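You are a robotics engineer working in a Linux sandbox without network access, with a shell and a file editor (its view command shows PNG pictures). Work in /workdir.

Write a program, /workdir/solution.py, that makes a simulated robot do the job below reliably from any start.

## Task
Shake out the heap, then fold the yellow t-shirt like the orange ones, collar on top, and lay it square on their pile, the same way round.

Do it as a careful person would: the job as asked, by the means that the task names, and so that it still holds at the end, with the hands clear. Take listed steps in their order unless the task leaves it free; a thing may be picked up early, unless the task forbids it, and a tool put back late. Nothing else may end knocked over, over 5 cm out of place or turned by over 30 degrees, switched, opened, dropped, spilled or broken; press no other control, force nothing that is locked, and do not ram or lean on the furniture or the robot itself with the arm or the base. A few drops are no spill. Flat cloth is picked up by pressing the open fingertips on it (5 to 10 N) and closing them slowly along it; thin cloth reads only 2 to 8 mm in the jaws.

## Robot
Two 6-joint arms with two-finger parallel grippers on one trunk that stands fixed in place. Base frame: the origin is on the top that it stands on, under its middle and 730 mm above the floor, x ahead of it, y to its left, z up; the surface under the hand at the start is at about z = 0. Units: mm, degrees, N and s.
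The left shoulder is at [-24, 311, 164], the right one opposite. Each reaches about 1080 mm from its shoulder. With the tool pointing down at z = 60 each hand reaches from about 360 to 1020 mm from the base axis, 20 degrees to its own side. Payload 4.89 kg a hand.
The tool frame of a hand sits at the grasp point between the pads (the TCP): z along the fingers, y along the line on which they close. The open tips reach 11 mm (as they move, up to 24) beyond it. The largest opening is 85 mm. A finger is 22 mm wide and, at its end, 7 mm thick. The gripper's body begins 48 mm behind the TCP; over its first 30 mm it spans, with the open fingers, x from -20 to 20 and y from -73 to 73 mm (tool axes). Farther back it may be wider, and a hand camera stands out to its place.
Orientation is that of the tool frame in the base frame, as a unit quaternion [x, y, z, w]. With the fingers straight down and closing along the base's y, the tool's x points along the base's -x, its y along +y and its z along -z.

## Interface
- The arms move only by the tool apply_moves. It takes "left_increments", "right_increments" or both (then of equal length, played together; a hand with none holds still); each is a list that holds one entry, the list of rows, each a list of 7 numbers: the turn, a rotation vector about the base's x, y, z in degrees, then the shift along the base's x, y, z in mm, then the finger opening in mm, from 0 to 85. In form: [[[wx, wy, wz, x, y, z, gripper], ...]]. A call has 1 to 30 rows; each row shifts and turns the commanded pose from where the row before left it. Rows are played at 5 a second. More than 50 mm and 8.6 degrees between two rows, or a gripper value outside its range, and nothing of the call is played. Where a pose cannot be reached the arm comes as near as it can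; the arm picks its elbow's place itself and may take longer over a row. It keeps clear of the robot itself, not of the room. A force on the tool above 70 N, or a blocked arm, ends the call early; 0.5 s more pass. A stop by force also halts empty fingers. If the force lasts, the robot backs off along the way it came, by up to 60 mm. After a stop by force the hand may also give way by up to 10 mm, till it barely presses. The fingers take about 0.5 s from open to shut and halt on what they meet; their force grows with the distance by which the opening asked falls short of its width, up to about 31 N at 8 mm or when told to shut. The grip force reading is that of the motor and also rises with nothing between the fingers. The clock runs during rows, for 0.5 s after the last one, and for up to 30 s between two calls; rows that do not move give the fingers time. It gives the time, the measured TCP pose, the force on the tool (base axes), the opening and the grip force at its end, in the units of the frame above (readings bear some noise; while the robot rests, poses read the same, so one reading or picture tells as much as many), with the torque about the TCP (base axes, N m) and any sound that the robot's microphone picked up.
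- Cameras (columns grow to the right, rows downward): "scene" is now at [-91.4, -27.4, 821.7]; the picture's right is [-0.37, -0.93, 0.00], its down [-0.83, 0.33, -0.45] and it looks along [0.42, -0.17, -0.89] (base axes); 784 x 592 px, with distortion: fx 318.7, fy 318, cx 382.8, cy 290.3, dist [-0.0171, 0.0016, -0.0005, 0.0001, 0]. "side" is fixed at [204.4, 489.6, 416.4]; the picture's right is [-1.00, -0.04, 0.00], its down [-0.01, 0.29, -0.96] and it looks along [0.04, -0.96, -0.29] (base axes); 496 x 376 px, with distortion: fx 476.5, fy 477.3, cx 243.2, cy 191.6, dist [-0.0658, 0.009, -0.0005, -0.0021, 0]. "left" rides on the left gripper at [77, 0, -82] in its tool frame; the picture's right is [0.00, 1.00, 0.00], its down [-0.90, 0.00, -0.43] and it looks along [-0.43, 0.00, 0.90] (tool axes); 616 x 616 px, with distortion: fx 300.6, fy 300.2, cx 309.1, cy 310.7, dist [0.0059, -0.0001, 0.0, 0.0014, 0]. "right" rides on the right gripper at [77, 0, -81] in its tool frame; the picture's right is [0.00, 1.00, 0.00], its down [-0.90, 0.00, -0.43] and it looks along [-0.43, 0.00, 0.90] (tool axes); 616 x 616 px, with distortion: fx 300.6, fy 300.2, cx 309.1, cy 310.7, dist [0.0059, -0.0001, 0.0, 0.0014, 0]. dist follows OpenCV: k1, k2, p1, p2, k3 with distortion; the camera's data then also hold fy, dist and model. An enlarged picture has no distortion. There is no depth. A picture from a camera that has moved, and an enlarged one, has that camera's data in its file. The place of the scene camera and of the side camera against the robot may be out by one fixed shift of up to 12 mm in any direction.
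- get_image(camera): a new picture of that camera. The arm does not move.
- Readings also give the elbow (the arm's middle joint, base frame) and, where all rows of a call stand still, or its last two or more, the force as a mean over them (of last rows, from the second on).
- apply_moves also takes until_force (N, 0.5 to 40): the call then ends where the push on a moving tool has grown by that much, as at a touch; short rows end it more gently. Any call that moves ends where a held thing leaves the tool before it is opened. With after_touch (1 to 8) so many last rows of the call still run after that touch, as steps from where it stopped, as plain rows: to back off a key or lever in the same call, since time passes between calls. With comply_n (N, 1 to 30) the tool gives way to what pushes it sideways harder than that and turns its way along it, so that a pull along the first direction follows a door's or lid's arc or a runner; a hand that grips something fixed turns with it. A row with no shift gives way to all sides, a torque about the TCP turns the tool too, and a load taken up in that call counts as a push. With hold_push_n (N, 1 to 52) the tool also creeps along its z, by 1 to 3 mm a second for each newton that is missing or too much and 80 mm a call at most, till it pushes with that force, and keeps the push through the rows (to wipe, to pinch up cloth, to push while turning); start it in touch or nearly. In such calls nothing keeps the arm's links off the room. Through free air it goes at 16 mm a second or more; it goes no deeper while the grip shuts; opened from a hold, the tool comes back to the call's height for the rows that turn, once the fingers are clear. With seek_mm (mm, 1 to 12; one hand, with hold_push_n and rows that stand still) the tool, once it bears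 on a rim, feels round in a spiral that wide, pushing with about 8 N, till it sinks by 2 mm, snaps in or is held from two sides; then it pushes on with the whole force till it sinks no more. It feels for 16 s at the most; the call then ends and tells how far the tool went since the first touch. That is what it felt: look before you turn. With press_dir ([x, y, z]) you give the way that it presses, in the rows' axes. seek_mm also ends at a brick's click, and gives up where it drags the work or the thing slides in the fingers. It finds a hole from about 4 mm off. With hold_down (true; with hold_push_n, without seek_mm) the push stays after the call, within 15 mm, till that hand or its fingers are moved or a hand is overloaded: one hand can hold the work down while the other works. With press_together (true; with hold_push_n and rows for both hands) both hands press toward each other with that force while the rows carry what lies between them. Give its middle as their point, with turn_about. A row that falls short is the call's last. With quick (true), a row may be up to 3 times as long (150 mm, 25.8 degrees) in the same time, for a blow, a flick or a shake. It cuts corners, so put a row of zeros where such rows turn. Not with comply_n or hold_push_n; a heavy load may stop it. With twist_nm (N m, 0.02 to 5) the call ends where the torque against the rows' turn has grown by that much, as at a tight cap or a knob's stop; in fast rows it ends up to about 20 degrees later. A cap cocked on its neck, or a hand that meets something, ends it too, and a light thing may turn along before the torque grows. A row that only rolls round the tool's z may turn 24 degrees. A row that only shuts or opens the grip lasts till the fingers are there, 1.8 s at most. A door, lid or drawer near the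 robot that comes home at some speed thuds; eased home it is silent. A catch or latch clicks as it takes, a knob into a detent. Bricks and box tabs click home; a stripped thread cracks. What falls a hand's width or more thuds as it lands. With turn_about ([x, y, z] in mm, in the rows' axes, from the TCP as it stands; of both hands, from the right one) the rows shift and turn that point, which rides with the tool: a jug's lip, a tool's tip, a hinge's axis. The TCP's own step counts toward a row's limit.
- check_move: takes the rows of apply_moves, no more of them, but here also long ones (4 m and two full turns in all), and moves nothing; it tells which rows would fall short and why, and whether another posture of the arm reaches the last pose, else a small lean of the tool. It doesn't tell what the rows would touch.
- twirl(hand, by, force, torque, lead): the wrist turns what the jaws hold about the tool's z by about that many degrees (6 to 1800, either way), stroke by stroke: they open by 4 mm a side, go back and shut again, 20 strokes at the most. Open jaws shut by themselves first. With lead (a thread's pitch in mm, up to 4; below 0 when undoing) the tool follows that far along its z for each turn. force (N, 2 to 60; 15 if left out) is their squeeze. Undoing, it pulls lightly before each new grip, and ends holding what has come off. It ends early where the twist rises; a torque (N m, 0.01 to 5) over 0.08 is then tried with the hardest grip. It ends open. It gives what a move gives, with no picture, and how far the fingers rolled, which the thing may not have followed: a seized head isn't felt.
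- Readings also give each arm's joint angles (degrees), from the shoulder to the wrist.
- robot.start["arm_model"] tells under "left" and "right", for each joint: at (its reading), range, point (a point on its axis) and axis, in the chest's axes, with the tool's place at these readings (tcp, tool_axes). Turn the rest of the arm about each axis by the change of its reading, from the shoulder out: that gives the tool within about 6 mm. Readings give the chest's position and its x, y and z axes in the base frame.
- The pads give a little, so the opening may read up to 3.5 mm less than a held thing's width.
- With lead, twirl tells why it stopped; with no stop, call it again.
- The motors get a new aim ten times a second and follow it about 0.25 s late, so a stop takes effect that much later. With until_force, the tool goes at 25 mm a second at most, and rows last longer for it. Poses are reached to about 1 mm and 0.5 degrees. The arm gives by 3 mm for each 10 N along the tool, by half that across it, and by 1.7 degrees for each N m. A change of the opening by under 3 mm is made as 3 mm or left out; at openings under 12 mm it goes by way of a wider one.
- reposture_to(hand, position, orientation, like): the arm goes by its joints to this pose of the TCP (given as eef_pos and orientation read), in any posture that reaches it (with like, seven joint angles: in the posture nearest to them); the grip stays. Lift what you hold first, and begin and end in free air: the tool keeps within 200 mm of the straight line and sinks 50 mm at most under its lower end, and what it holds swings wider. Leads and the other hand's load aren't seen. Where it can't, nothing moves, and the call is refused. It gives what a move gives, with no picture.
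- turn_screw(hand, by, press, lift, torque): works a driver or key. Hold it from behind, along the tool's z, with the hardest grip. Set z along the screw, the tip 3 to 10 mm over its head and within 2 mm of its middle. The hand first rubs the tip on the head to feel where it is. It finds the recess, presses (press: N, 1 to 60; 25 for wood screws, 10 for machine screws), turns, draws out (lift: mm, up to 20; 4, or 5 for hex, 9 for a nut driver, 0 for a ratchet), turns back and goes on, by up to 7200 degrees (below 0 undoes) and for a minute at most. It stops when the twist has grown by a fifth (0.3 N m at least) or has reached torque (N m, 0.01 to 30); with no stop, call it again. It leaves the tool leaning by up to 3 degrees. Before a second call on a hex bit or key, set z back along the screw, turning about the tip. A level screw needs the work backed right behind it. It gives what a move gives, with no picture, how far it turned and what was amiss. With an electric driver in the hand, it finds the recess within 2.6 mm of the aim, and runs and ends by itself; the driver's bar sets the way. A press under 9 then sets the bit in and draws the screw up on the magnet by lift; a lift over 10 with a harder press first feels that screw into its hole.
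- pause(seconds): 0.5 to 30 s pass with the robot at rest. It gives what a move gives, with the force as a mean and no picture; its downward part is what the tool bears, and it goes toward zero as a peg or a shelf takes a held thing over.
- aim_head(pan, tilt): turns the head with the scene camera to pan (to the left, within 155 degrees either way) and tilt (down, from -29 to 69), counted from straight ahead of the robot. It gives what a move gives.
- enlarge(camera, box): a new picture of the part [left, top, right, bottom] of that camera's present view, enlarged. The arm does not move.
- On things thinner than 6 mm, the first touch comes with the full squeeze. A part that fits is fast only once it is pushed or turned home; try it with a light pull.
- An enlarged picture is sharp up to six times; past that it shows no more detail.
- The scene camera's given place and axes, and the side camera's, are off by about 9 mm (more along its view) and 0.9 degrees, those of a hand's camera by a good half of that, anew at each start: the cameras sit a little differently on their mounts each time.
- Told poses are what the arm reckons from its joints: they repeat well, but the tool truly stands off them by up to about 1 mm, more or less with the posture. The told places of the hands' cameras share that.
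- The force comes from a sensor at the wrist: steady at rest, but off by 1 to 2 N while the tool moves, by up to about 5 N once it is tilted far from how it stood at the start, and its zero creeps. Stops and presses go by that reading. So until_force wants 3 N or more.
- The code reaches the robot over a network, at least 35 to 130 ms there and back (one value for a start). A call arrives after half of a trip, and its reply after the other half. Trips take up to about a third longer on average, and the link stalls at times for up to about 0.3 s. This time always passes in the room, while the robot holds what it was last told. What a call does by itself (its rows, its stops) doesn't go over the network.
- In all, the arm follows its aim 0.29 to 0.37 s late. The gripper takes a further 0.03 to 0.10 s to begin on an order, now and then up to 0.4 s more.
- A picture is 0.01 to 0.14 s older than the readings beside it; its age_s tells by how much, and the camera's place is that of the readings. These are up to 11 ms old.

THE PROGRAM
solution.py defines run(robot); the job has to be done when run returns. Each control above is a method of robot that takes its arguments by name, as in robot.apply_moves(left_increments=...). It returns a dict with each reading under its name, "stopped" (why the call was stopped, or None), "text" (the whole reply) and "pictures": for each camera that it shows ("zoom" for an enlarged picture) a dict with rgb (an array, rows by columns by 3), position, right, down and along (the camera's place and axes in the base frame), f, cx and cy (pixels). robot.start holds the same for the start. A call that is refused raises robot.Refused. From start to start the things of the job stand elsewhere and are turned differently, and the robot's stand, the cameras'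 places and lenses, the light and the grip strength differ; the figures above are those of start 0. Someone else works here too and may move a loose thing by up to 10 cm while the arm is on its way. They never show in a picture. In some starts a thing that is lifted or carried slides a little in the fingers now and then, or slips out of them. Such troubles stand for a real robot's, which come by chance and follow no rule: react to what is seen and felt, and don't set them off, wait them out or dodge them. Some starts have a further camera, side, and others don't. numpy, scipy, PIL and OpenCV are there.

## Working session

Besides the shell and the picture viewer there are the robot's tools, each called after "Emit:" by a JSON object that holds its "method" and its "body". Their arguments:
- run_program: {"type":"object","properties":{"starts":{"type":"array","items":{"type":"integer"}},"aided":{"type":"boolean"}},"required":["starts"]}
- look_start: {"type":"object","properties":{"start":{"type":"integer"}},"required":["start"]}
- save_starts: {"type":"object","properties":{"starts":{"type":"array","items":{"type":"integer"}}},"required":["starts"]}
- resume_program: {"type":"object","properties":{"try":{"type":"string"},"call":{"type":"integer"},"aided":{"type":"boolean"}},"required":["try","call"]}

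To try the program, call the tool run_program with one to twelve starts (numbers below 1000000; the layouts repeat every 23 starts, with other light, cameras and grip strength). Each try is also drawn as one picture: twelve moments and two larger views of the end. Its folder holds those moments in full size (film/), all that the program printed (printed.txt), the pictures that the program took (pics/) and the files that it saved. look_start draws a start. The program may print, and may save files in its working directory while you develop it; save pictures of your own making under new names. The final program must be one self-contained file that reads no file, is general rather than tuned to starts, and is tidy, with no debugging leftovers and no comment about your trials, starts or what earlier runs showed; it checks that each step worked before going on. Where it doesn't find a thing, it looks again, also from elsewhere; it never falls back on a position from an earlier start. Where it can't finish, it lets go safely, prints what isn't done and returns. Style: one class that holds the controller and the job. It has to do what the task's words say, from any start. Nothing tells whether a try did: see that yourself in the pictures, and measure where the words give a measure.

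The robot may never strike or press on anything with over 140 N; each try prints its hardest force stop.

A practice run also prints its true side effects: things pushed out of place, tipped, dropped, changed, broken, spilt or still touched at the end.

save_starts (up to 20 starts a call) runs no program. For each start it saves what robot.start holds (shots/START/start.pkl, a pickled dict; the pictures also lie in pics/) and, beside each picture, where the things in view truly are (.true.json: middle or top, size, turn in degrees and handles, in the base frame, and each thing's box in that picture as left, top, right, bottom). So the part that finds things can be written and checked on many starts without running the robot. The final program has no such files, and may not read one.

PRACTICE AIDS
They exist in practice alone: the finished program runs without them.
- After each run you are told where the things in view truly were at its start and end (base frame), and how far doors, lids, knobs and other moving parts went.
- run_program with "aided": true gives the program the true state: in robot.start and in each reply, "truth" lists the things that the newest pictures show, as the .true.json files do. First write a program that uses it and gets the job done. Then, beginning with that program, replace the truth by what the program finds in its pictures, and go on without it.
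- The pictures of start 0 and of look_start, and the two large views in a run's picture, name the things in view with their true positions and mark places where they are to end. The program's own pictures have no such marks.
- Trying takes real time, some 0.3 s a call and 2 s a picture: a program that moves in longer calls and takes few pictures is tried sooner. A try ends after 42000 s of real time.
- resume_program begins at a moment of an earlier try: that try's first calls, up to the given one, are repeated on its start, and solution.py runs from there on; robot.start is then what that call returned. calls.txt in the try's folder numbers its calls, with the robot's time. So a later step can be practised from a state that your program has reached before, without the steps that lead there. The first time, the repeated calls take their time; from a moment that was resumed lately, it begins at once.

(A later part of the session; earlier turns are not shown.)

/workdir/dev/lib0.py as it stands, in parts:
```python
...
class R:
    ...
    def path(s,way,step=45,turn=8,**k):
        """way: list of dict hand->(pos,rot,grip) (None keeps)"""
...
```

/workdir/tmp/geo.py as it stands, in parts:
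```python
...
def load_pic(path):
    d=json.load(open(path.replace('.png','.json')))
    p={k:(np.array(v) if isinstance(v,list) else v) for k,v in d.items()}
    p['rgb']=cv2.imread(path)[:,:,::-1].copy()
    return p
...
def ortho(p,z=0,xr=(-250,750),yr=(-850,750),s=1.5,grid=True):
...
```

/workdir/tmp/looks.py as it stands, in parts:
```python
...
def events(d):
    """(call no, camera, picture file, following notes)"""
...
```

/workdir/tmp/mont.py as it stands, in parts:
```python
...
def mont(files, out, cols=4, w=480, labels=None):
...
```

View /workdir/tmp/m1.png

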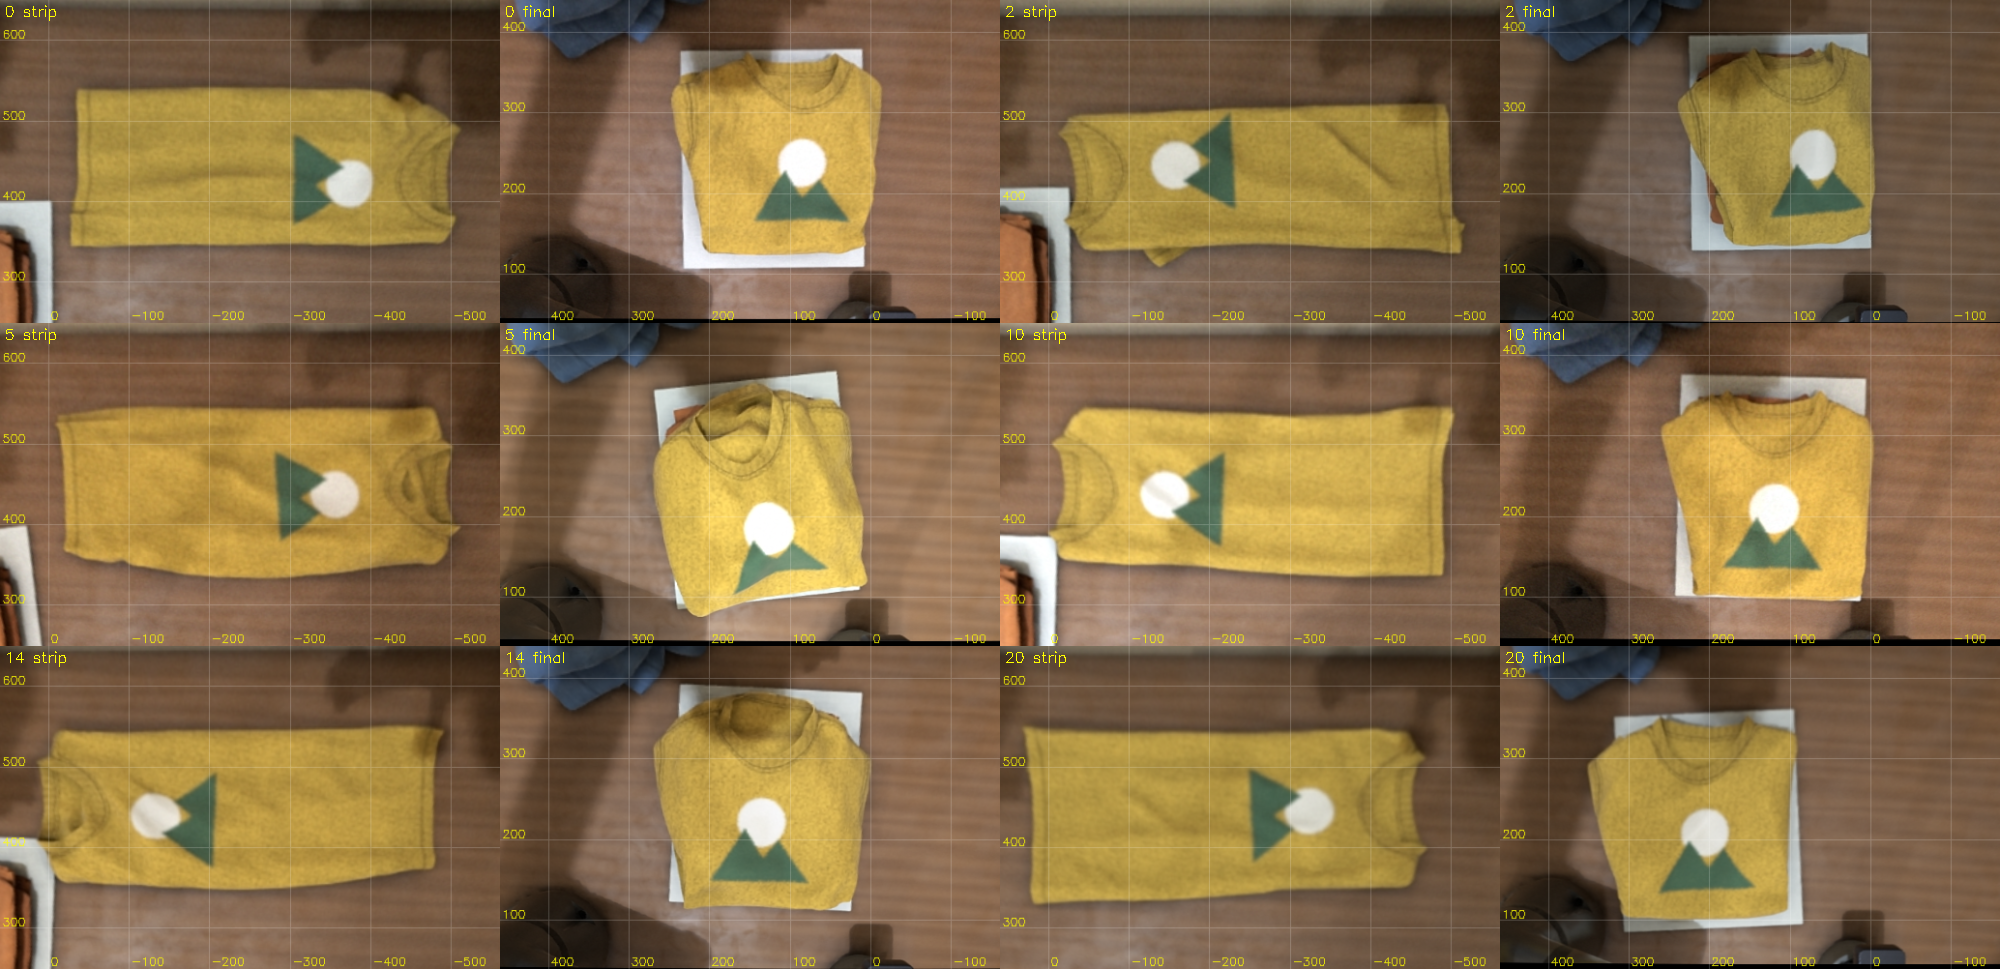

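```bash
cd /workdir; for s in 0 2 3 5 6 9 10 13 14 17 19 20; do echo "--- $s"; grep -E "==|TROUBLE|^hold|^box|^span|trailing|tight|^match|^pile|STOP [^t]" runs/010_start$s/log.txt | sed -E "s/\{.*//; s/\.0\b//g; s/trailing .*\] /tr /; s/^match ([0-9]+).*/m\1/" | cut -c1-110 | tr '\n' ';' ; echo; done
```

```text
--- 0
pile [240.34, 120.05] 1.26 [219.92, 199.86];m226;== shake_out 2.4;tr 307.14;tr 412.35;tr 489.1;== lay_out 59.9;#22 t=65 real=141 apply_moves [20] ;span 528.13;m863;hold False -1 False;== lay_out 80.9;#33 t=85.4 real=101 apply_moves [20] ;span 443.29;m651;hold True -1 True;== fold_sides 105.4;#44 t=109.5 real=105 apply_moves [20] ;span 453.99;box [443.86, -265.86] -90.5 [460.6, 192.77] [13.44, 3.53];== stack 117.7;pile [239.93, 118.54] 2.61 [218.61, 200.89];
--- 2
pile [256.12, 107.49] 6.55 [199.49, 196.65];m240;== shake_out 3.5;tr 461.86;tr 417.67;tr 534.9;== lay_out 53.6;#22 t=60.4 real=179 apply_moves [20] ;span 563.91;m773;hold False -1 False;== lay_out 74.8;#33 t=79.5 real=75 apply_moves [20] ;span 445.33;m579;hold True -1 True;== fold_sides 93.5;#44 t=98.3 real=59 apply_moves [20] ;span 452.1;box [430.73, -264.1] 91 [469.9, 172.16] [15.85, 20.51];== stack 107.4;pile [250.94, 107.31] 7.53 [191.28, 197.16];
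--- 3
pile [222.13, 189.7] 0.48 [212.03, 204.26];m229;== shake_out 3.4;tr 374.63;tr 459.63;tr 514.44;== lay_out 59.2;#22 t=66.4 real=170 apply_moves [20] ;span 574.58;m815;hold False -1 False;== lay_out 80.4;      tight right 4 wallx 2 row 0 of 7 [588, -536, 7, 101, 5, -30, 0];#33 t=84.4 real=93 apply_moves [20] ;span 432.81;m429;== shake_out 93.1;tr 510.26;== lay_out 116.9;#46 t=124.1 real=171 apply_moves [20] ;span 575.44;m851;hold False -1 False;== lay_out 138.3;#57 t=143.3 real=59 apply_moves [20] ;span 449.64;m672;hold True -1 True;
--- 5
pile [229.17, 140.01] 6.29 [221.31, 201.8];m235;== shake_out 2.9;tr 444.69;tr 473.13;tr 493.92;== lay_out 64.5;#22 t=70.5 real=160 apply_moves [20] ;span 547.5;m758;hold False -1 False;== lay_out 90.2;#33 t=95 real=85 apply_moves [20] ;span 448.76;m585;hold False -1 True;== lay_out 113.8;#44 t=118.3 real=66 apply_moves [20] ;span 452.01;m873;hold True 1 True;== fold_sides 132.9;#55 t=137.6 real=81 apply_moves [20] ;span 455.73;box [443.08, -257.54] -91 [474.95, 203.03] [13.77, 7.64];== stack 146.2;pile [212.22, 135.27] 12.31 [187.33, 201.23];
--- 6
pile [188.95, 212.83] 0.12 [214.22, 197.98];m236;== shake_out 3.4;tr 417.06;tr 452.03;tr 493.57;== lay_out 57.2;#22 t=63 real=170 apply_moves [20] ;span 544.2;m737;hold False -1 False;== lay_out 82.5;#33 t=86.3 real=75 apply_moves [20] ;span 440.87;m556;hold False -1 True;== lay_out 106;#44 t=110.4 real=93 apply_moves [20] ;span 467.75;m748;hold False 1 True;== lay_out 125.3;#55 t=130.2 real=73 apply_moves [20] ;span 447.57;m752;
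--- 9
pile [213.72, 202.01] 12.86 [202.43, 197.89];m241;== shake_out 3.5;tr 456.35;tr 444.54;tr 463.63;== lay_out 58.2;#22 t=63 real=151 apply_moves [20] ;span 502.93;m658;hold False -1 False;== lay_out 81.3;#32 t=82.8 real=85 apply_moves [5] ;TROUBLE a move ended early: stopped in row 4 (left hand): the held thing left the tool; the commanded pose is ;== set_down 82.8;m268;== shake_out 91;tr 496.33;== lay_out 114;#44 t=119.3 real=142 apply_moves [20] ;span 538.2;m768;hold False -1 True;== lay_out 134.5;#55 t=138.9 real=58 apply_moves [20] ;span 459.49;m843;hold False 1 True;== lay_out 153.1;    def _w(self,*a,_n=_n): self.note('==',_n,self.state['clock']); return getattr(ShirtFolder,_n)(self,*a);
--- 10
pile [232.89, 122.06] 0.22 [225.73, 204.07];m228;== shake_out 2.7;tr 452.9;tr 474.97;tr 483.88;== lay_out 59.6;#22 t=65 real=161 apply_moves [20] ;span 537.48;m848;== shake_out 73.6;tr 495.84;== lay_out 91.8;#35 t=97.2 real=140 apply_moves [20] ;span 536.82;m889;hold False -1 True;      tight right -1 wally 9 row 5 of 7 [592, -560, 23, 0, 40, 0, 40];== lay_out 111.6;      tight right -2 wally 9 row 0 of 7 [595, -560, 11, 0, 40, 0, 0];#46 t=115.9 real=99 apply_moves [20] ;span 430.69;m854;hold True 1 True;== fold_sides 134;#57 t=138 real=68 apply_moves [20] ;span 441.8;box [440.96, -252.86] 88.5 [475.33, 196.11] [11.82, 14.84];== stack 146.5;pile [225.25, 121.12] -0.47 [209.5, 201.06];
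--- 13
pile [149.2, 210.83] 5 [219.11, 196.08];m238;== shake_out 2.6;tr 452.23;tr 450.36;tr 500.7;== lay_out 55.1;#22 t=60.8 real=116 apply_moves [20] ;span 544.67;m539;hold False -1 False;== lay_out 73.2;#33 t=77.7 real=126 apply_moves [20] ;span 461.72;m687;hold True -1 True;== fold_sides 91.4;#44 t=95.5 real=77 apply_moves [20] ;span 457.8;box [383.95, -180.03] -90.5 [468.3, 176.81] [17.27, 14.63];== stack 105;pile [139.82, 209.14] 5.99 [204.44, 195.13];      tight left -1 joint 3 row 28 of 32 [84, 275, 113, 96, 35, 10, 0];TROUBLE a move ended early: out of reach;== set_down 122.3;      tight left -10 joint 3 row 0 of 10 [96, 277, 121, 96, 30, 10, 0];m326;
--- 14
pile [243.83, 129.09] 1.41 [207.35, 202.32];m238;== shake_out 3.3;tr 414.36;tr 522.49;== lay_out 38;#17 t=44.1 real=174 apply_moves [20] ;span 561.08;m830;hold False -1 False;== lay_out 58.6;      tight right 1 wallx 2 row 0 of 7 [612, -517, 9, 117, 22, -45, 0];#28 t=64.2 real=64 apply_moves [20] ;span 456.55;m601;hold False -1 True;== lay_out 80.2;#39 t=85.5 real=124 apply_moves [20] ;span 466.64;m704;hold True 1 True;== fold_sides 104.3;#50 t=108.8 real=69 apply_moves [20] ;span 461.8;box [450.14, -236.05] 91.5 [484.26, 192.28] [12.24, 6.38];== stack 116.8;pile [239.11, 128.32] 1.72 [198.03, 201.09];
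--- 17
pile [220.09, 179.86] -5.69 [207.56, 198.02];m227;== shake_out 2.8;tr 431.52;tr 381.52;tr 458.67;tr 500.51;== lay_out 83.2;#27 t=89.9 real=149 apply_moves [20] ;span 544.35;m797;hold False -1 False;== lay_out 108.9;#38 t=114.4 real=61 apply_moves [20] ;span 449.65;m655;hold False -1 True;== lay_out 130.4;#49 t=135.1 real=72 apply_moves [20] ;span 456.41;m802;hold True 1 True;== fold_sides 151.5;    def _w(self,*a,_n=_n): self.note('==',_n,self.state['clock']); return getattr(ShirtFolder,_n)(self,*a);
--- 19
pile [142.03, 209.84] 1.31 [212.93, 193.99];m236;== shake_out 3.5;tr 402.27;tr 484.16;tr 453.22;tr 501.93;== lay_out 78.6;#27 t=85.5 real=141 apply_moves [20] ;span 560.91;m580;hold False -1 False;== lay_out 104.2;#38 t=109.5 real=61 apply_moves [20] ;span 441.4;m626;
--- 20
pile [222.39, 208.79] 2.64 [223.43, 199.08];m232;== shake_out 2.7;tr 350.45;tr 420.12;tr 450.7;tr 543.11;== lay_out 67;#27 t=73.8 real=160 apply_moves [20] ;span 568.27;m966;hold False -1 True;== lay_out 87.5;#38 t=91.5 real=83 apply_moves [20] ;span 438.94;m895;hold True 1 True;== fold_sides 109.7;#49 t=113.7 real=67 apply_moves [20] ;span 450.13;box [442.73, -217.01] -88.5 [476.3, 202.91] [12.62, 12.19];== stack 121.7;pile [212.24, 207.88] 4.38 [207.52, 199.39];
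```

View /workdir/runs/010_start0/film.png

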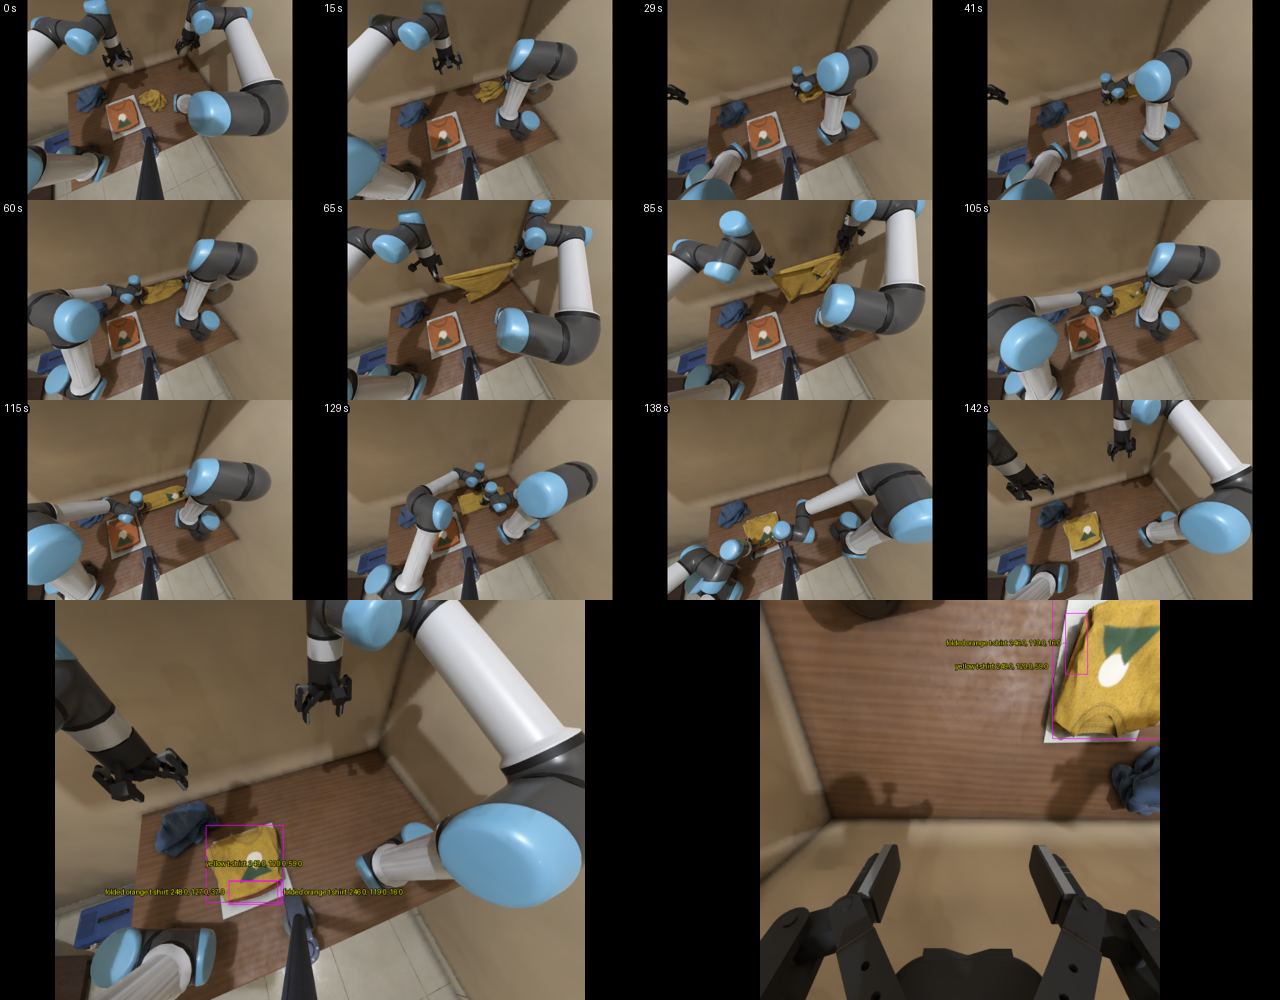

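```bash
cd /workdir; grep -v get_image runs/010_start0/log.txt | cut -c1-190 | sed -n 1,140p; python3 tmp/looks.py 010 L 0 2 3 5 6 9
```

```text
START 0
#1 t=1.2 real=3 aim_head [] {'pan': -20, 'tilt': 55}  
#2 t=2.4 real=4 apply_moves [2] {}  left joints allow a turn about the tool's z of: [190.0, -150.0] | right joints allow a turn about the tool's z of: [160.0, -180.0]
      left [300, 192, 430, 0, 0, 0] F [-0.1, 0.4, -0.3] gap 85.1
      right [395, -227, 450, 0, 0, 0] F [0.4, 0.0, 0.0] gap 85.1
pile [240.34, 120.05] 1.26 [219.92, 199.86]
match 226 [-78.0, -88.0] -30.3 {('sleeve', -1): ([358.0, -28.0], 0.57)}
== shake_out 2.4
pinch {'right': [334.0, -177.0]}
#5 t=4.9 real=55 apply_moves [7] {}  right joints allow a turn about the tool's z of: [80.0, -260.0]
      right [334, -178, 7, -69, 0, 0] F [-1.2, -1.6, 14.4] gap 41.6
#6 t=8.4 real=424 apply_moves [9] {'hold_push_n': 7.0}  right joints allow a turn about the tool's z of: [80.0, -260.0]
      right [334, -178, 9, -70, 0, 0] F [-1.4, -0.3, 7.1] gap 4.0
#7 t=15.4 real=431 apply_moves [29] {}  left joints allow a turn about the tool's z of: [210.0, -130.0] | right joints allow a turn about the tool's z of: [130.0, -210.0]
      left [416, -48, 400, 0, 0, 0] F [-0.3, 0.7, -0.1] gap 85.1
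      right [511, -527, 30, -69, 20, -8] F [-0.2, 0.8, -0.6] gap 4.0
trailing [498.0, -220.0] [0.58, 0.81] 307.14
#9 t=17.9 real=103 apply_moves [8] {}  left joints allow a turn about the tool's z of: [150.0, -190.0] | right joints allow a turn about the tool's z of: [130.0, -210.0]
      left [316, 382, 430, 0, 0, 0] F [-0.1, 0.4, 0.1] gap 85.1
      right [502, -524, 140, -70, 20, -10] F [0.0, 0.2, -1.0] gap 34.0
pinch {'right': [487.0, -235.0]}
#10 t=20.7 real=33 apply_moves [10] {}  right joints allow a turn about the tool's z of: [220.0, -120.0]
      right [488, -234, 3, 55, 0, 0] F [-0.3, -1.3, 3.1] gap 39.9
#11 t=28.9 real=378 apply_moves [9] {'hold_push_n': 7.0}  right joints allow a turn about the tool's z of: [220.0, -120.0]
      right [488, -234, 4, 55, 0, 0] F [-0.6, 0.4, 7.2] gap 7.6
#12 t=35.9 real=341 apply_moves [29] {}  left joints allow a turn about the tool's z of: [210.0, -130.0] | right joints allow a turn about the tool's z of: [260.0, -80.0]
      left [416, -47, 400, 0, 0, 0] F [0.0, 1.6, -0.3] gap 85.1
      right [510, -528, 30, 55, 20, -8] F [-0.1, 0.8, -0.6] gap 4.3
trailing [438.0, -122.0] [-0.65, 0.76] 412.35
#14 t=38.4 real=120 apply_moves [8] {}  left joints allow a turn about the tool's z of: [150.0, -190.0] | right joints allow a turn about the tool's z of: [260.0, -90.0]
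      left [316, 382, 430, 0, 0, 0] F [-0.8, 0.5, -0.1] gap 85.1
      right [502, -525, 140, 54, 20, -10] F [0.3, 0.5, -1.3] gap 34.3
pinch {'right': [450.0, -136.0]}
#15 t=40.9 real=28 apply_moves [9] {}  right joints allow a turn about the tool's z of: [100.0, -240.0]
      right [449, -136, 2, -50, 0, 0] F [-0.3, 0.3, 0.5] gap 40.3
#16 t=44.5 real=167 apply_moves [9] {'hold_push_n': 7.0}  right joints allow a turn about the tool's z of: [100.0, -240.0]
      right [451, -136, 2, -50, 0, 0] F [-1.6, -1.4, 8.1] gap 3.6
#17 t=51.7 real=441 apply_moves [30] {}  left joints allow a turn about the tool's z of: [210.0, -130.0] | right joints allow a turn about the tool's z of: [150.0, -190.0]
      left [416, -47, 400, 0, 0, 0] F [-0.4, 0.9, 0.0] gap 85.1
      right [510, -528, 30, -50, 20, -7] F [0.0, 0.8, -0.9] gap 3.6
trailing [454.0, -42.0] [-0.18, 0.98] 489.1
pinch {'left': [457.0, -60.0]}
#19 t=53.7 real=76 apply_moves [6] {}  left joints allow a turn about the tool's z of: [130.0, -210.0]
      left [457, -60, 2, -80, 0, 0] F [0.4, 0.6, 0.8] gap 40.3
#20 t=59.9 real=280 apply_moves [9] {'hold_push_n': 7.0}  left joints allow a turn about the tool's z of: [130.0, -210.0]
      left [458, -61, 2, -80, 0, 0] F [-1.6, 1.8, 7.4] gap 3.6
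== lay_out 59.9
#21 t=61.6 real=87 apply_moves [5] {}  left joints allow a turn about the tool's z of: [120.0, -220.0] | right joints allow a turn about the tool's z of: [140.0, -200.0]
      left [396, -9, 390, -86, 0, 0] F [-0.4, 0.7, -0.4] gap 3.6
      right [396, -465, 389, -56, 10, -10] F [0.5, 0.1, -1.3] gap 3.6
#22 t=65.0 real=141 apply_moves [20] {'until_force': 3.5} STOP stopped in row 14 (right hand): the force on the tool changed by as much as was asked; the commanded pose now lies on the row's
      left [395, 33, 390, -86, 0, 0] F [-0.3, -2.0, -0.5] gap 3.6
      right [396, -507, 389, -56, 10, -10] F [-0.1, 2.5, -1.1] gap 3.6
span 528.13
#25 t=70.1 real=288 apply_moves [20] {}  left joints allow a turn about the tool's z of: [110.0, -230.0] | right joints allow a turn about the tool's z of: [140.0, -210.0]
      left [576, 26, 21, -87, 17, -10] F [-0.6, -0.8, 0.4] gap 3.6
      right [575, -501, 21, -56, 7, -10] F [-0.4, 2.0, -0.2] gap 3.6
#26 t=73.9 real=106 apply_moves [9] {}  left joints allow a turn about the tool's z of: [190.0, -150.0] | right joints allow a turn about the tool's z of: [160.0, -180.0]
      left [302, 192, 429, 0, 0, 0] F [-0.3, 0.6, -0.7] gap 84.8
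      right [396, -228, 450, 0, 0, 0] F [-0.1, -0.4, 0.2] gap 85.1
match 863 [728.0, -94.0] -136.6 {('hem', 1): ([608.0, 24.0], 0.55), ('sleeve', 1): ([282.0, -138.0], 0.93)}
hold False -1 False
pinch {'left': [602.0, 7.0], 'right': [337.0, -321.0]}
#28 t=77.0 real=55 apply_moves [6] {}  left joints allow a turn about the tool's z of: [180.0, -170.0] | right joints allow a turn about the tool's z of: [220.0, -120.0]
      left [600, 7, 6, -21, 19, -7] F [0.1, 0.0, 0.3] gap 40.9
      right [337, -322, 2, 44, 0, 0] F [0.2, -0.1, 0.4] gap 39.9
#29 t=80.9 real=147 apply_moves [9] {'hold_push_n': 7.0}  left joints allow a turn about the tool's z of: [180.0, -170.0] | right joints allow a turn about the tool's z of: [220.0, -120.0]
      left [602, 6, 6, -21, 19, -7] F [-1.5, -0.8, 6.8] gap 2.6
      right [339, -321, 2, 44, 0, 0] F [-5.7, -1.3, 22.8] gap 3.6
== lay_out 80.9
#32 t=83.3 real=129 apply_moves [6] {}  left joints allow a turn about the tool's z of: [230.0, -110.0] | right joints allow a turn about the tool's z of: [280.0, -60.0]
      left [395, -62, 424, 18, 20, -10] F [-0.7, -0.6, -0.4] gap 2.3
      right [395, -467, 428, 82, 0, 0] F [0.3, 0.1, -0.8] gap 3.6
#33 t=85.4 real=101 apply_moves [20] {'until_force': 3.5} STOP stopped in row 8 (left hand): the force on the tool changed by as much as was asked; the commanded pose now lies on the row's l
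      left [396, -37, 424, 18, 20, -10] F [0.2, -2.3, 0.1] gap 2.3
      right [395, -492, 428, 82, 0, 0] F [0.1, 2.5, -0.6] gap 3.6
span 443.29
#36 t=90.4 real=180 apply_moves [20] {}  left joints allow a turn about the tool's z of: [220.0, -120.0] | right joints allow a turn about the tool's z of: [280.0, -60.0]
      left [575, -43, 20, 18, 10, -10] F [-0.4, -0.5, -0.4] gap 2.3
      right [575, -486, 21, 82, 20, 0] F [-0.2, 1.8, -0.9] gap 3.6
#37 t=94.3 real=63 apply_moves [9] {}  left joints allow a turn about the tool's z of: [190.0, -150.0] | right joints allow a turn about the tool's z of: [160.0, -180.0]
      left [302, 192, 430, 0, 0, 0] F [-0.7, 1.0, -0.9] gap 85.1
      right [396, -229, 450, 0, 0, 0] F [0.0, -0.5, 0.1] gap 85.1
match 651 [432.0, -69.0] -77.5 {('hem', -1): ([594.0, -34.0], 0.58), ('hem', 1): ([274.0, -112.0], 0.92), ('sleeve', 1): ([244.0, -450.0], 0.47)}
hold True -1 True
pinch {'left': [335.0, -111.0], 'right': [427.0, -525.0]}
#39 t=97.3 real=51 apply_moves [6] {}  left joints allow a turn about the tool's z of: [140.0, -200.0] | right joints allow a turn about the tool's z of: [130.0, -220.0]
      left [335, -111, 2, -77, 0, 0] F [-0.5, 0.5, 0.1] gap 40.3
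      right [426, -524, 4, -78, 2, -10] F [-0.2, -0.6, -0.2] gap 40.9
#40 t=105.4 real=351 apply_moves [9] {'hold_push_n': 7.0}  left joints allow a turn about the tool's z of: [140.0, -200.0] | right joints allow a turn about the tool's z of: [130.0, -220.0]
      left [336, -112, 3, -77, 0, 0] F [0.3, 1.3, 6.8] gap 7.3
      right [427, -524, 3, -78, 2, -10] F [0.5, -0.6, 3.0] gap 3.6
== fold_sides 105.4
#43 t=107.2 real=72 apply_moves [4] {}  left joints allow a turn about the tool's z of: [130.0, -220.0] | right joints allow a turn about the tool's z of: [110.0, -230.0]
      left [345, -60, 388, -90, 0, 0] F [-0.6, 0.1, -0.6] gap 3.6
      right [345, -469, 387, -90, 0, -10] F [0.3, 0.3, -0.8] gap 3.6
#44 t=109.5 real=105 apply_moves [20] {'until_force': 3.5} STOP stopped in row 8 (right hand): the force on the tool changed by as much as was asked; the commanded pose now lies on the row's
      left [345, -32, 389, -90, 0, 0] F [-0.3, -2.0, -0.7] gap 3.6
      right [345, -498, 387, -90, 0, -10] F [0.0, 2.9, -0.6] gap 3.6
span 453.99
#47 t=114.4 real=186 apply_moves [19] {}  left joints allow a turn about the tool's z of: [130.0, -220.0] | right joints allow a turn about the tool's z of: [110.0, -230.0]
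      left [365, -38, 14, -90, 10, 0] F [0.0, -1.2, -0.1] gap 3.6
      right [364, -493, 14, -90, 0, -10] F [1.0, 1.0, -0.3] gap 3.6
#52 t=117.7 real=73 apply_moves [9] {}  left joints allow a turn about the tool's z of: [190.0, -150.0] | right joints allow a turn about the tool's z of: [160.0, -180.0]
      left [301, 192, 430, 0, 0, 0] F [0.0, 0.8, 0.0] gap 85.1
      right [396, -228, 450, 0, 0, 0] F [-0.2, -0.8, 0.1] gap 84.8
box [443.86, -265.86] -90.5 [460.6, 192.77] [13.44, 3.53]
== stack 117.7
pile [239.93, 118.54] 2.61 [218.61, 200.89]
pinch {'left': [522.0, -267.0], 'right': [365.0, -265.0]}
#55 t=121.0 real=74 apply_moves [7] {}  left joints allow a turn about the tool's z of: [220.0, -120.0] | right joints allow a turn about the tool's z of: [170.0, -180.0]
      left [522, -265, 4, 0, 0, 0] F [-0.7, 0.0, 0.8] gap 39.6
      right [365, -265, 7, 0, 10, 0] F [-0.1, 0.0, 0.3] gap 40.3
#56 t=128.9 real=527 apply_moves [10] {'hold_push_n': 7.0}  left joints allow a turn about the tool's z of: [220.0, -120.0] | right joints allow a turn about the tool's z of: [170.0, -180.0]
      left [522, -266, 5, 0, 0, 0] F [0.7, 1.4, 6.3] gap 4.0
      right [368, -264, 3, -1, 10, 0] F [-1.1, -0.7, 8.6] gap 6.9
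#59 t=137.0 real=435 apply_moves [30] {}  left joints allow a turn about the tool's z of: [310.0, -40.0] | right joints allow a turn about the tool's z of: [200.0, -140.0]
      left [156, 194, 82, 93, 10, 0] F [0.6, 0.1, -0.8] gap 3.6
      right [163, 36, 82, 93, 10, 10] F [0.3, 0.3, -0.5] gap 3.6
#60 t=137.9 real=39 apply_moves [1] {}  left joints allow a turn about the tool's z of: [310.0, -30.0] | right joints allow a turn about the tool's z of: [200.0, -140.0]
      left [139, 193, 67, 93, 10, 0] F [0.3, -0.3, 0.4] gap 3.6
      right [146, 35, 67, 93, 10, 10] F [0.1, 0.0, -0.2] gap 3.6
#65 t=141.2 real=51 apply_moves [9] {}  left joints allow a turn about the tool's z of: [190.0, -150.0] | right joints allow a turn about the tool's z of: [160.0, -180.0]
      left [300, 192, 430, 0, 0, 0] F [-0.4, 0.8, -0.2] gap 85.1
      right [395, -227, 450, 0, 0, 0] F [0.2, -0.2, 0.2] gap 85.1
```

View /workdir/tmp/m1.png

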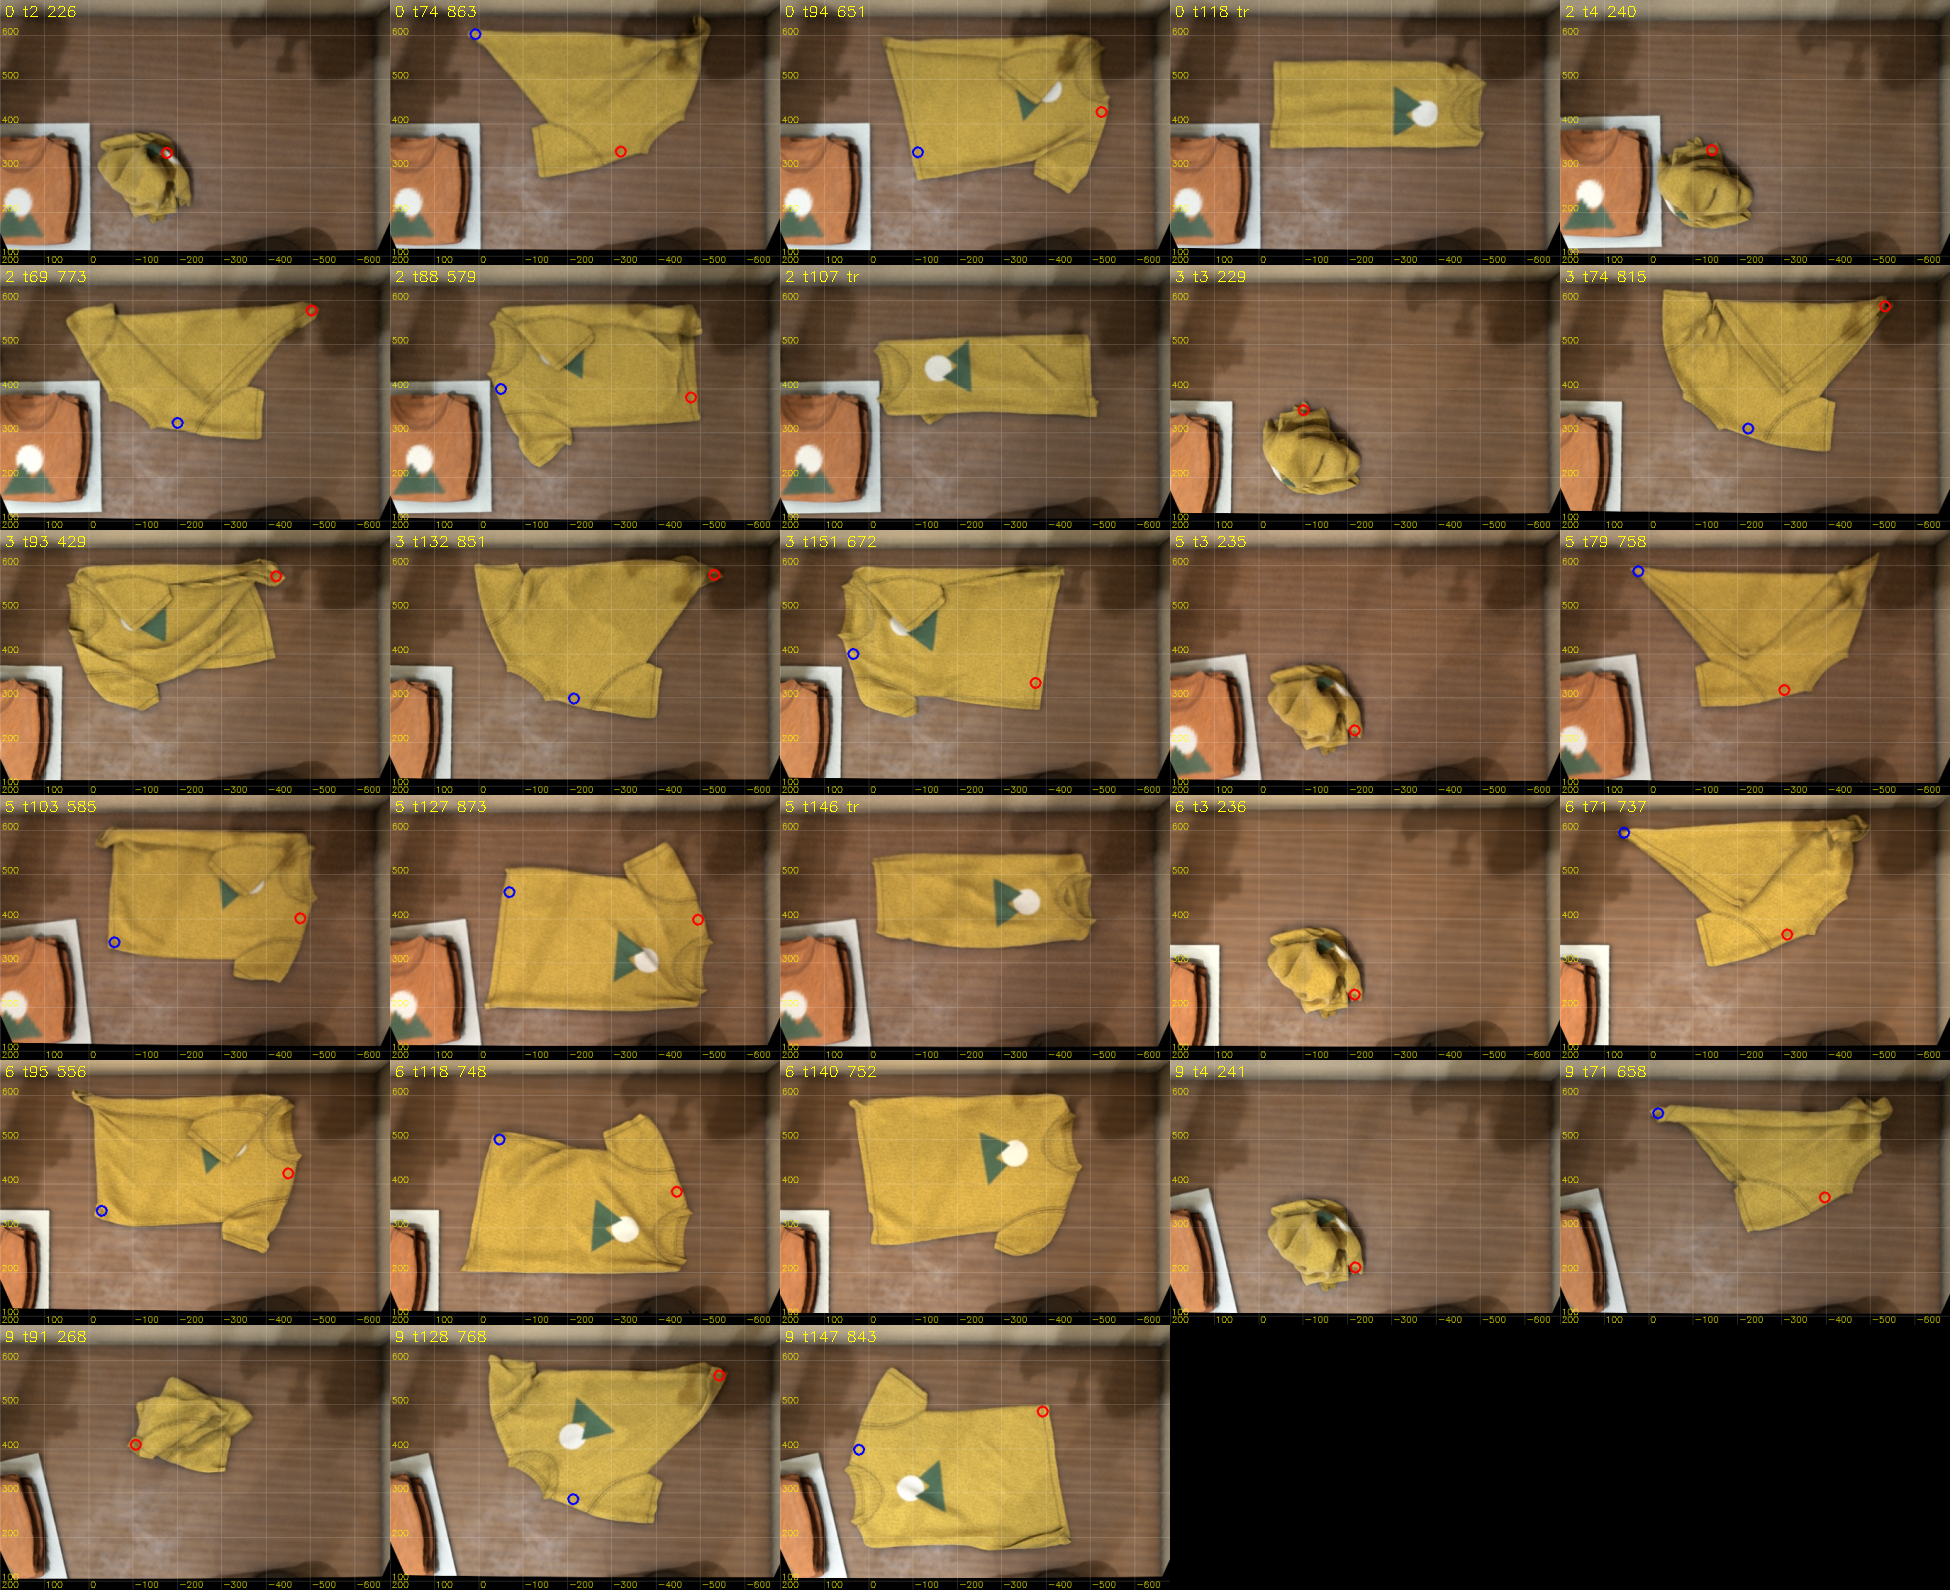

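```bash
cd /workdir; python3 tmp/looks.py 010 L 10 13 14 17 19 20
```

```text
(no output)
```

View /workdir/tmp/m1.png

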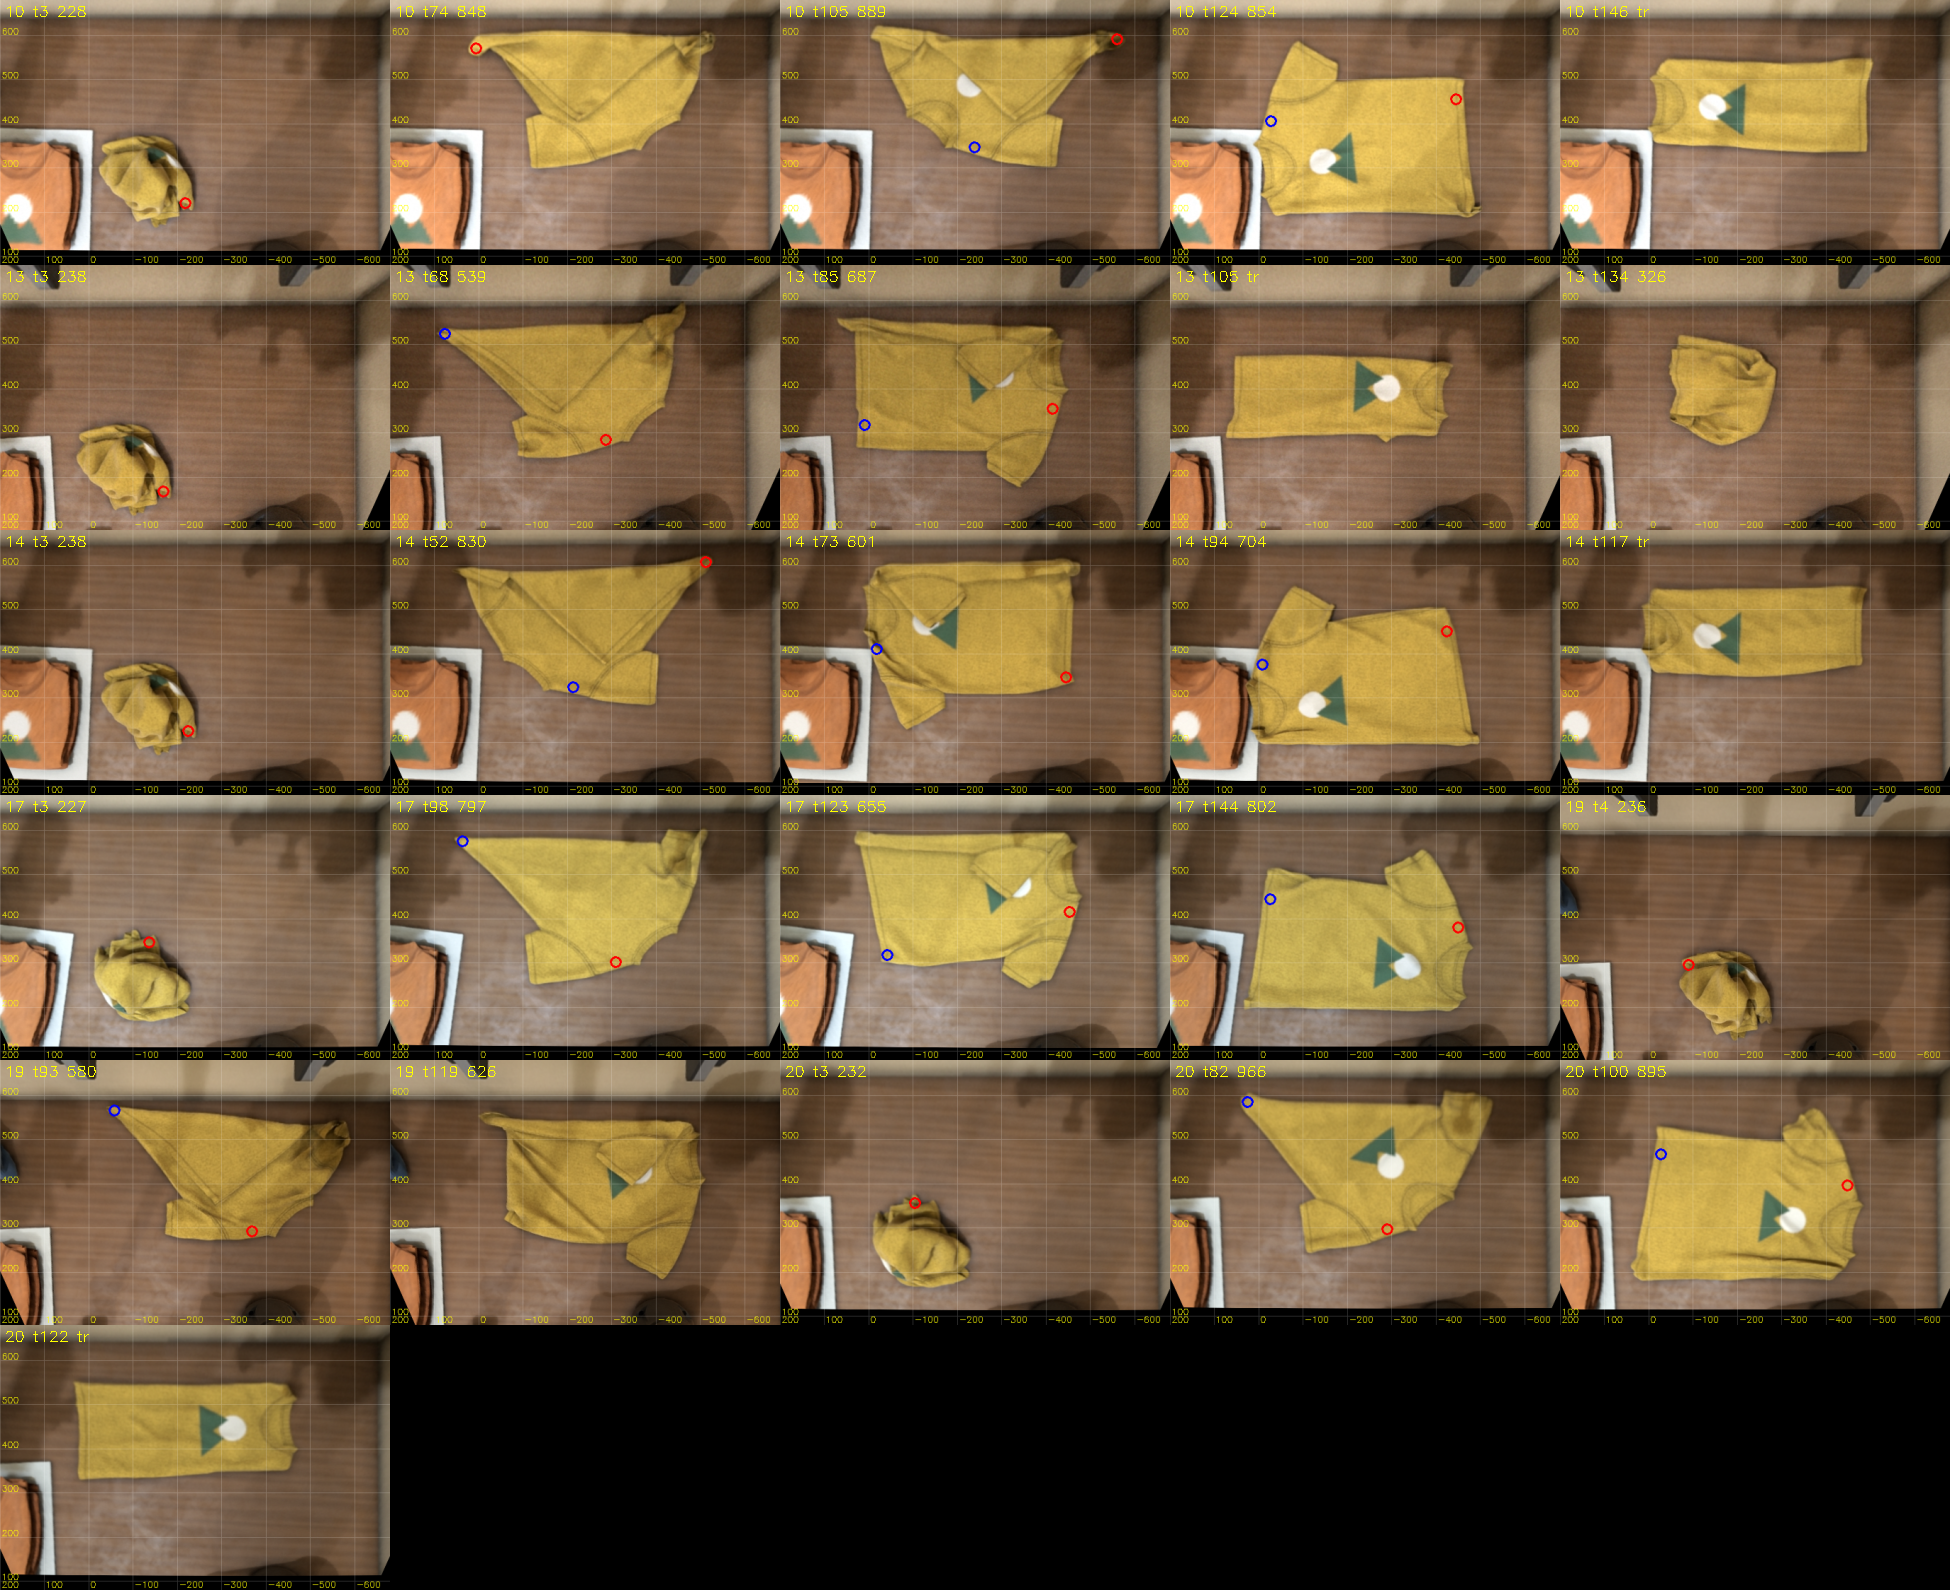

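```bash
cd /workdir; python3 - <<'E'
import sys,glob,cv2,numpy as np
sys.path.insert(0,'tmp')
from geo import *; from mont import mont; from looks import events
ims=[];lab=[]
for s in (0,2,5,10,14,20):
    ev=events(f'runs/010_start{s}')
    print(s,[(e['n'],e['cam']) for e in ev[-12:]])
    e=[e for e in ev if e['cam']=='left'][0]
    for e,z in ((e,42),([e for e in ev if e['cam']=='left'][-1],62)):
        p=load_pic(e['file']); 
        ims.append(ortho(p,z,(70,430),(-40,360),0.8)); lab.append(f'{s}')
mont(ims,'tmp/m1.png',4,500,lab)
E
```

```text
0 [(53, 'right'), (54, 'left'), (57, 'left'), (58, 'right'), (61, 'left'), (62, 'right'), (63, 'scene'), (64, 'side'), (66, 'left'), (67, 'right'), (68, 'scene'), (69, 'side')]
2 [(53, 'right'), (54, 'left'), (57, 'left'), (58, 'right'), (60, 'left'), (61, 'right'), (62, 'scene'), (63, 'side'), (65, 'left'), (66, 'right'), (67, 'scene'), (68, 'side')]
5 [(64, 'right'), (65, 'left'), (68, 'left'), (69, 'right'), (72, 'left'), (73, 'right'), (74, 'scene'), (75, 'side'), (77, 'left'), (78, 'right'), (79, 'scene'), (80, 'side')]
10 [(66, 'right'), (67, 'left'), (70, 'left'), (71, 'right'), (73, 'left'), (74, 'right'), (75, 'scene'), (76, 'side'), (78, 'left'), (79, 'right'), (80, 'scene'), (81, 'side')]
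14 [(59, 'right'), (60, 'left'), (63, 'left'), (64, 'right'), (66, 'left'), (67, 'right'), (68, 'scene'), (69, 'side'), (71, 'left'), (72, 'right'), (73, 'scene'), (74, 'side')]
20 [(58, 'right'), (59, 'left'), (62, 'left'), (63, 'right'), (66, 'left'), (67, 'right'), (68, 'scene'), (69, 'side'), (71, 'left'), (72, 'right'), (73, 'scene'), (74, 'side')]
```

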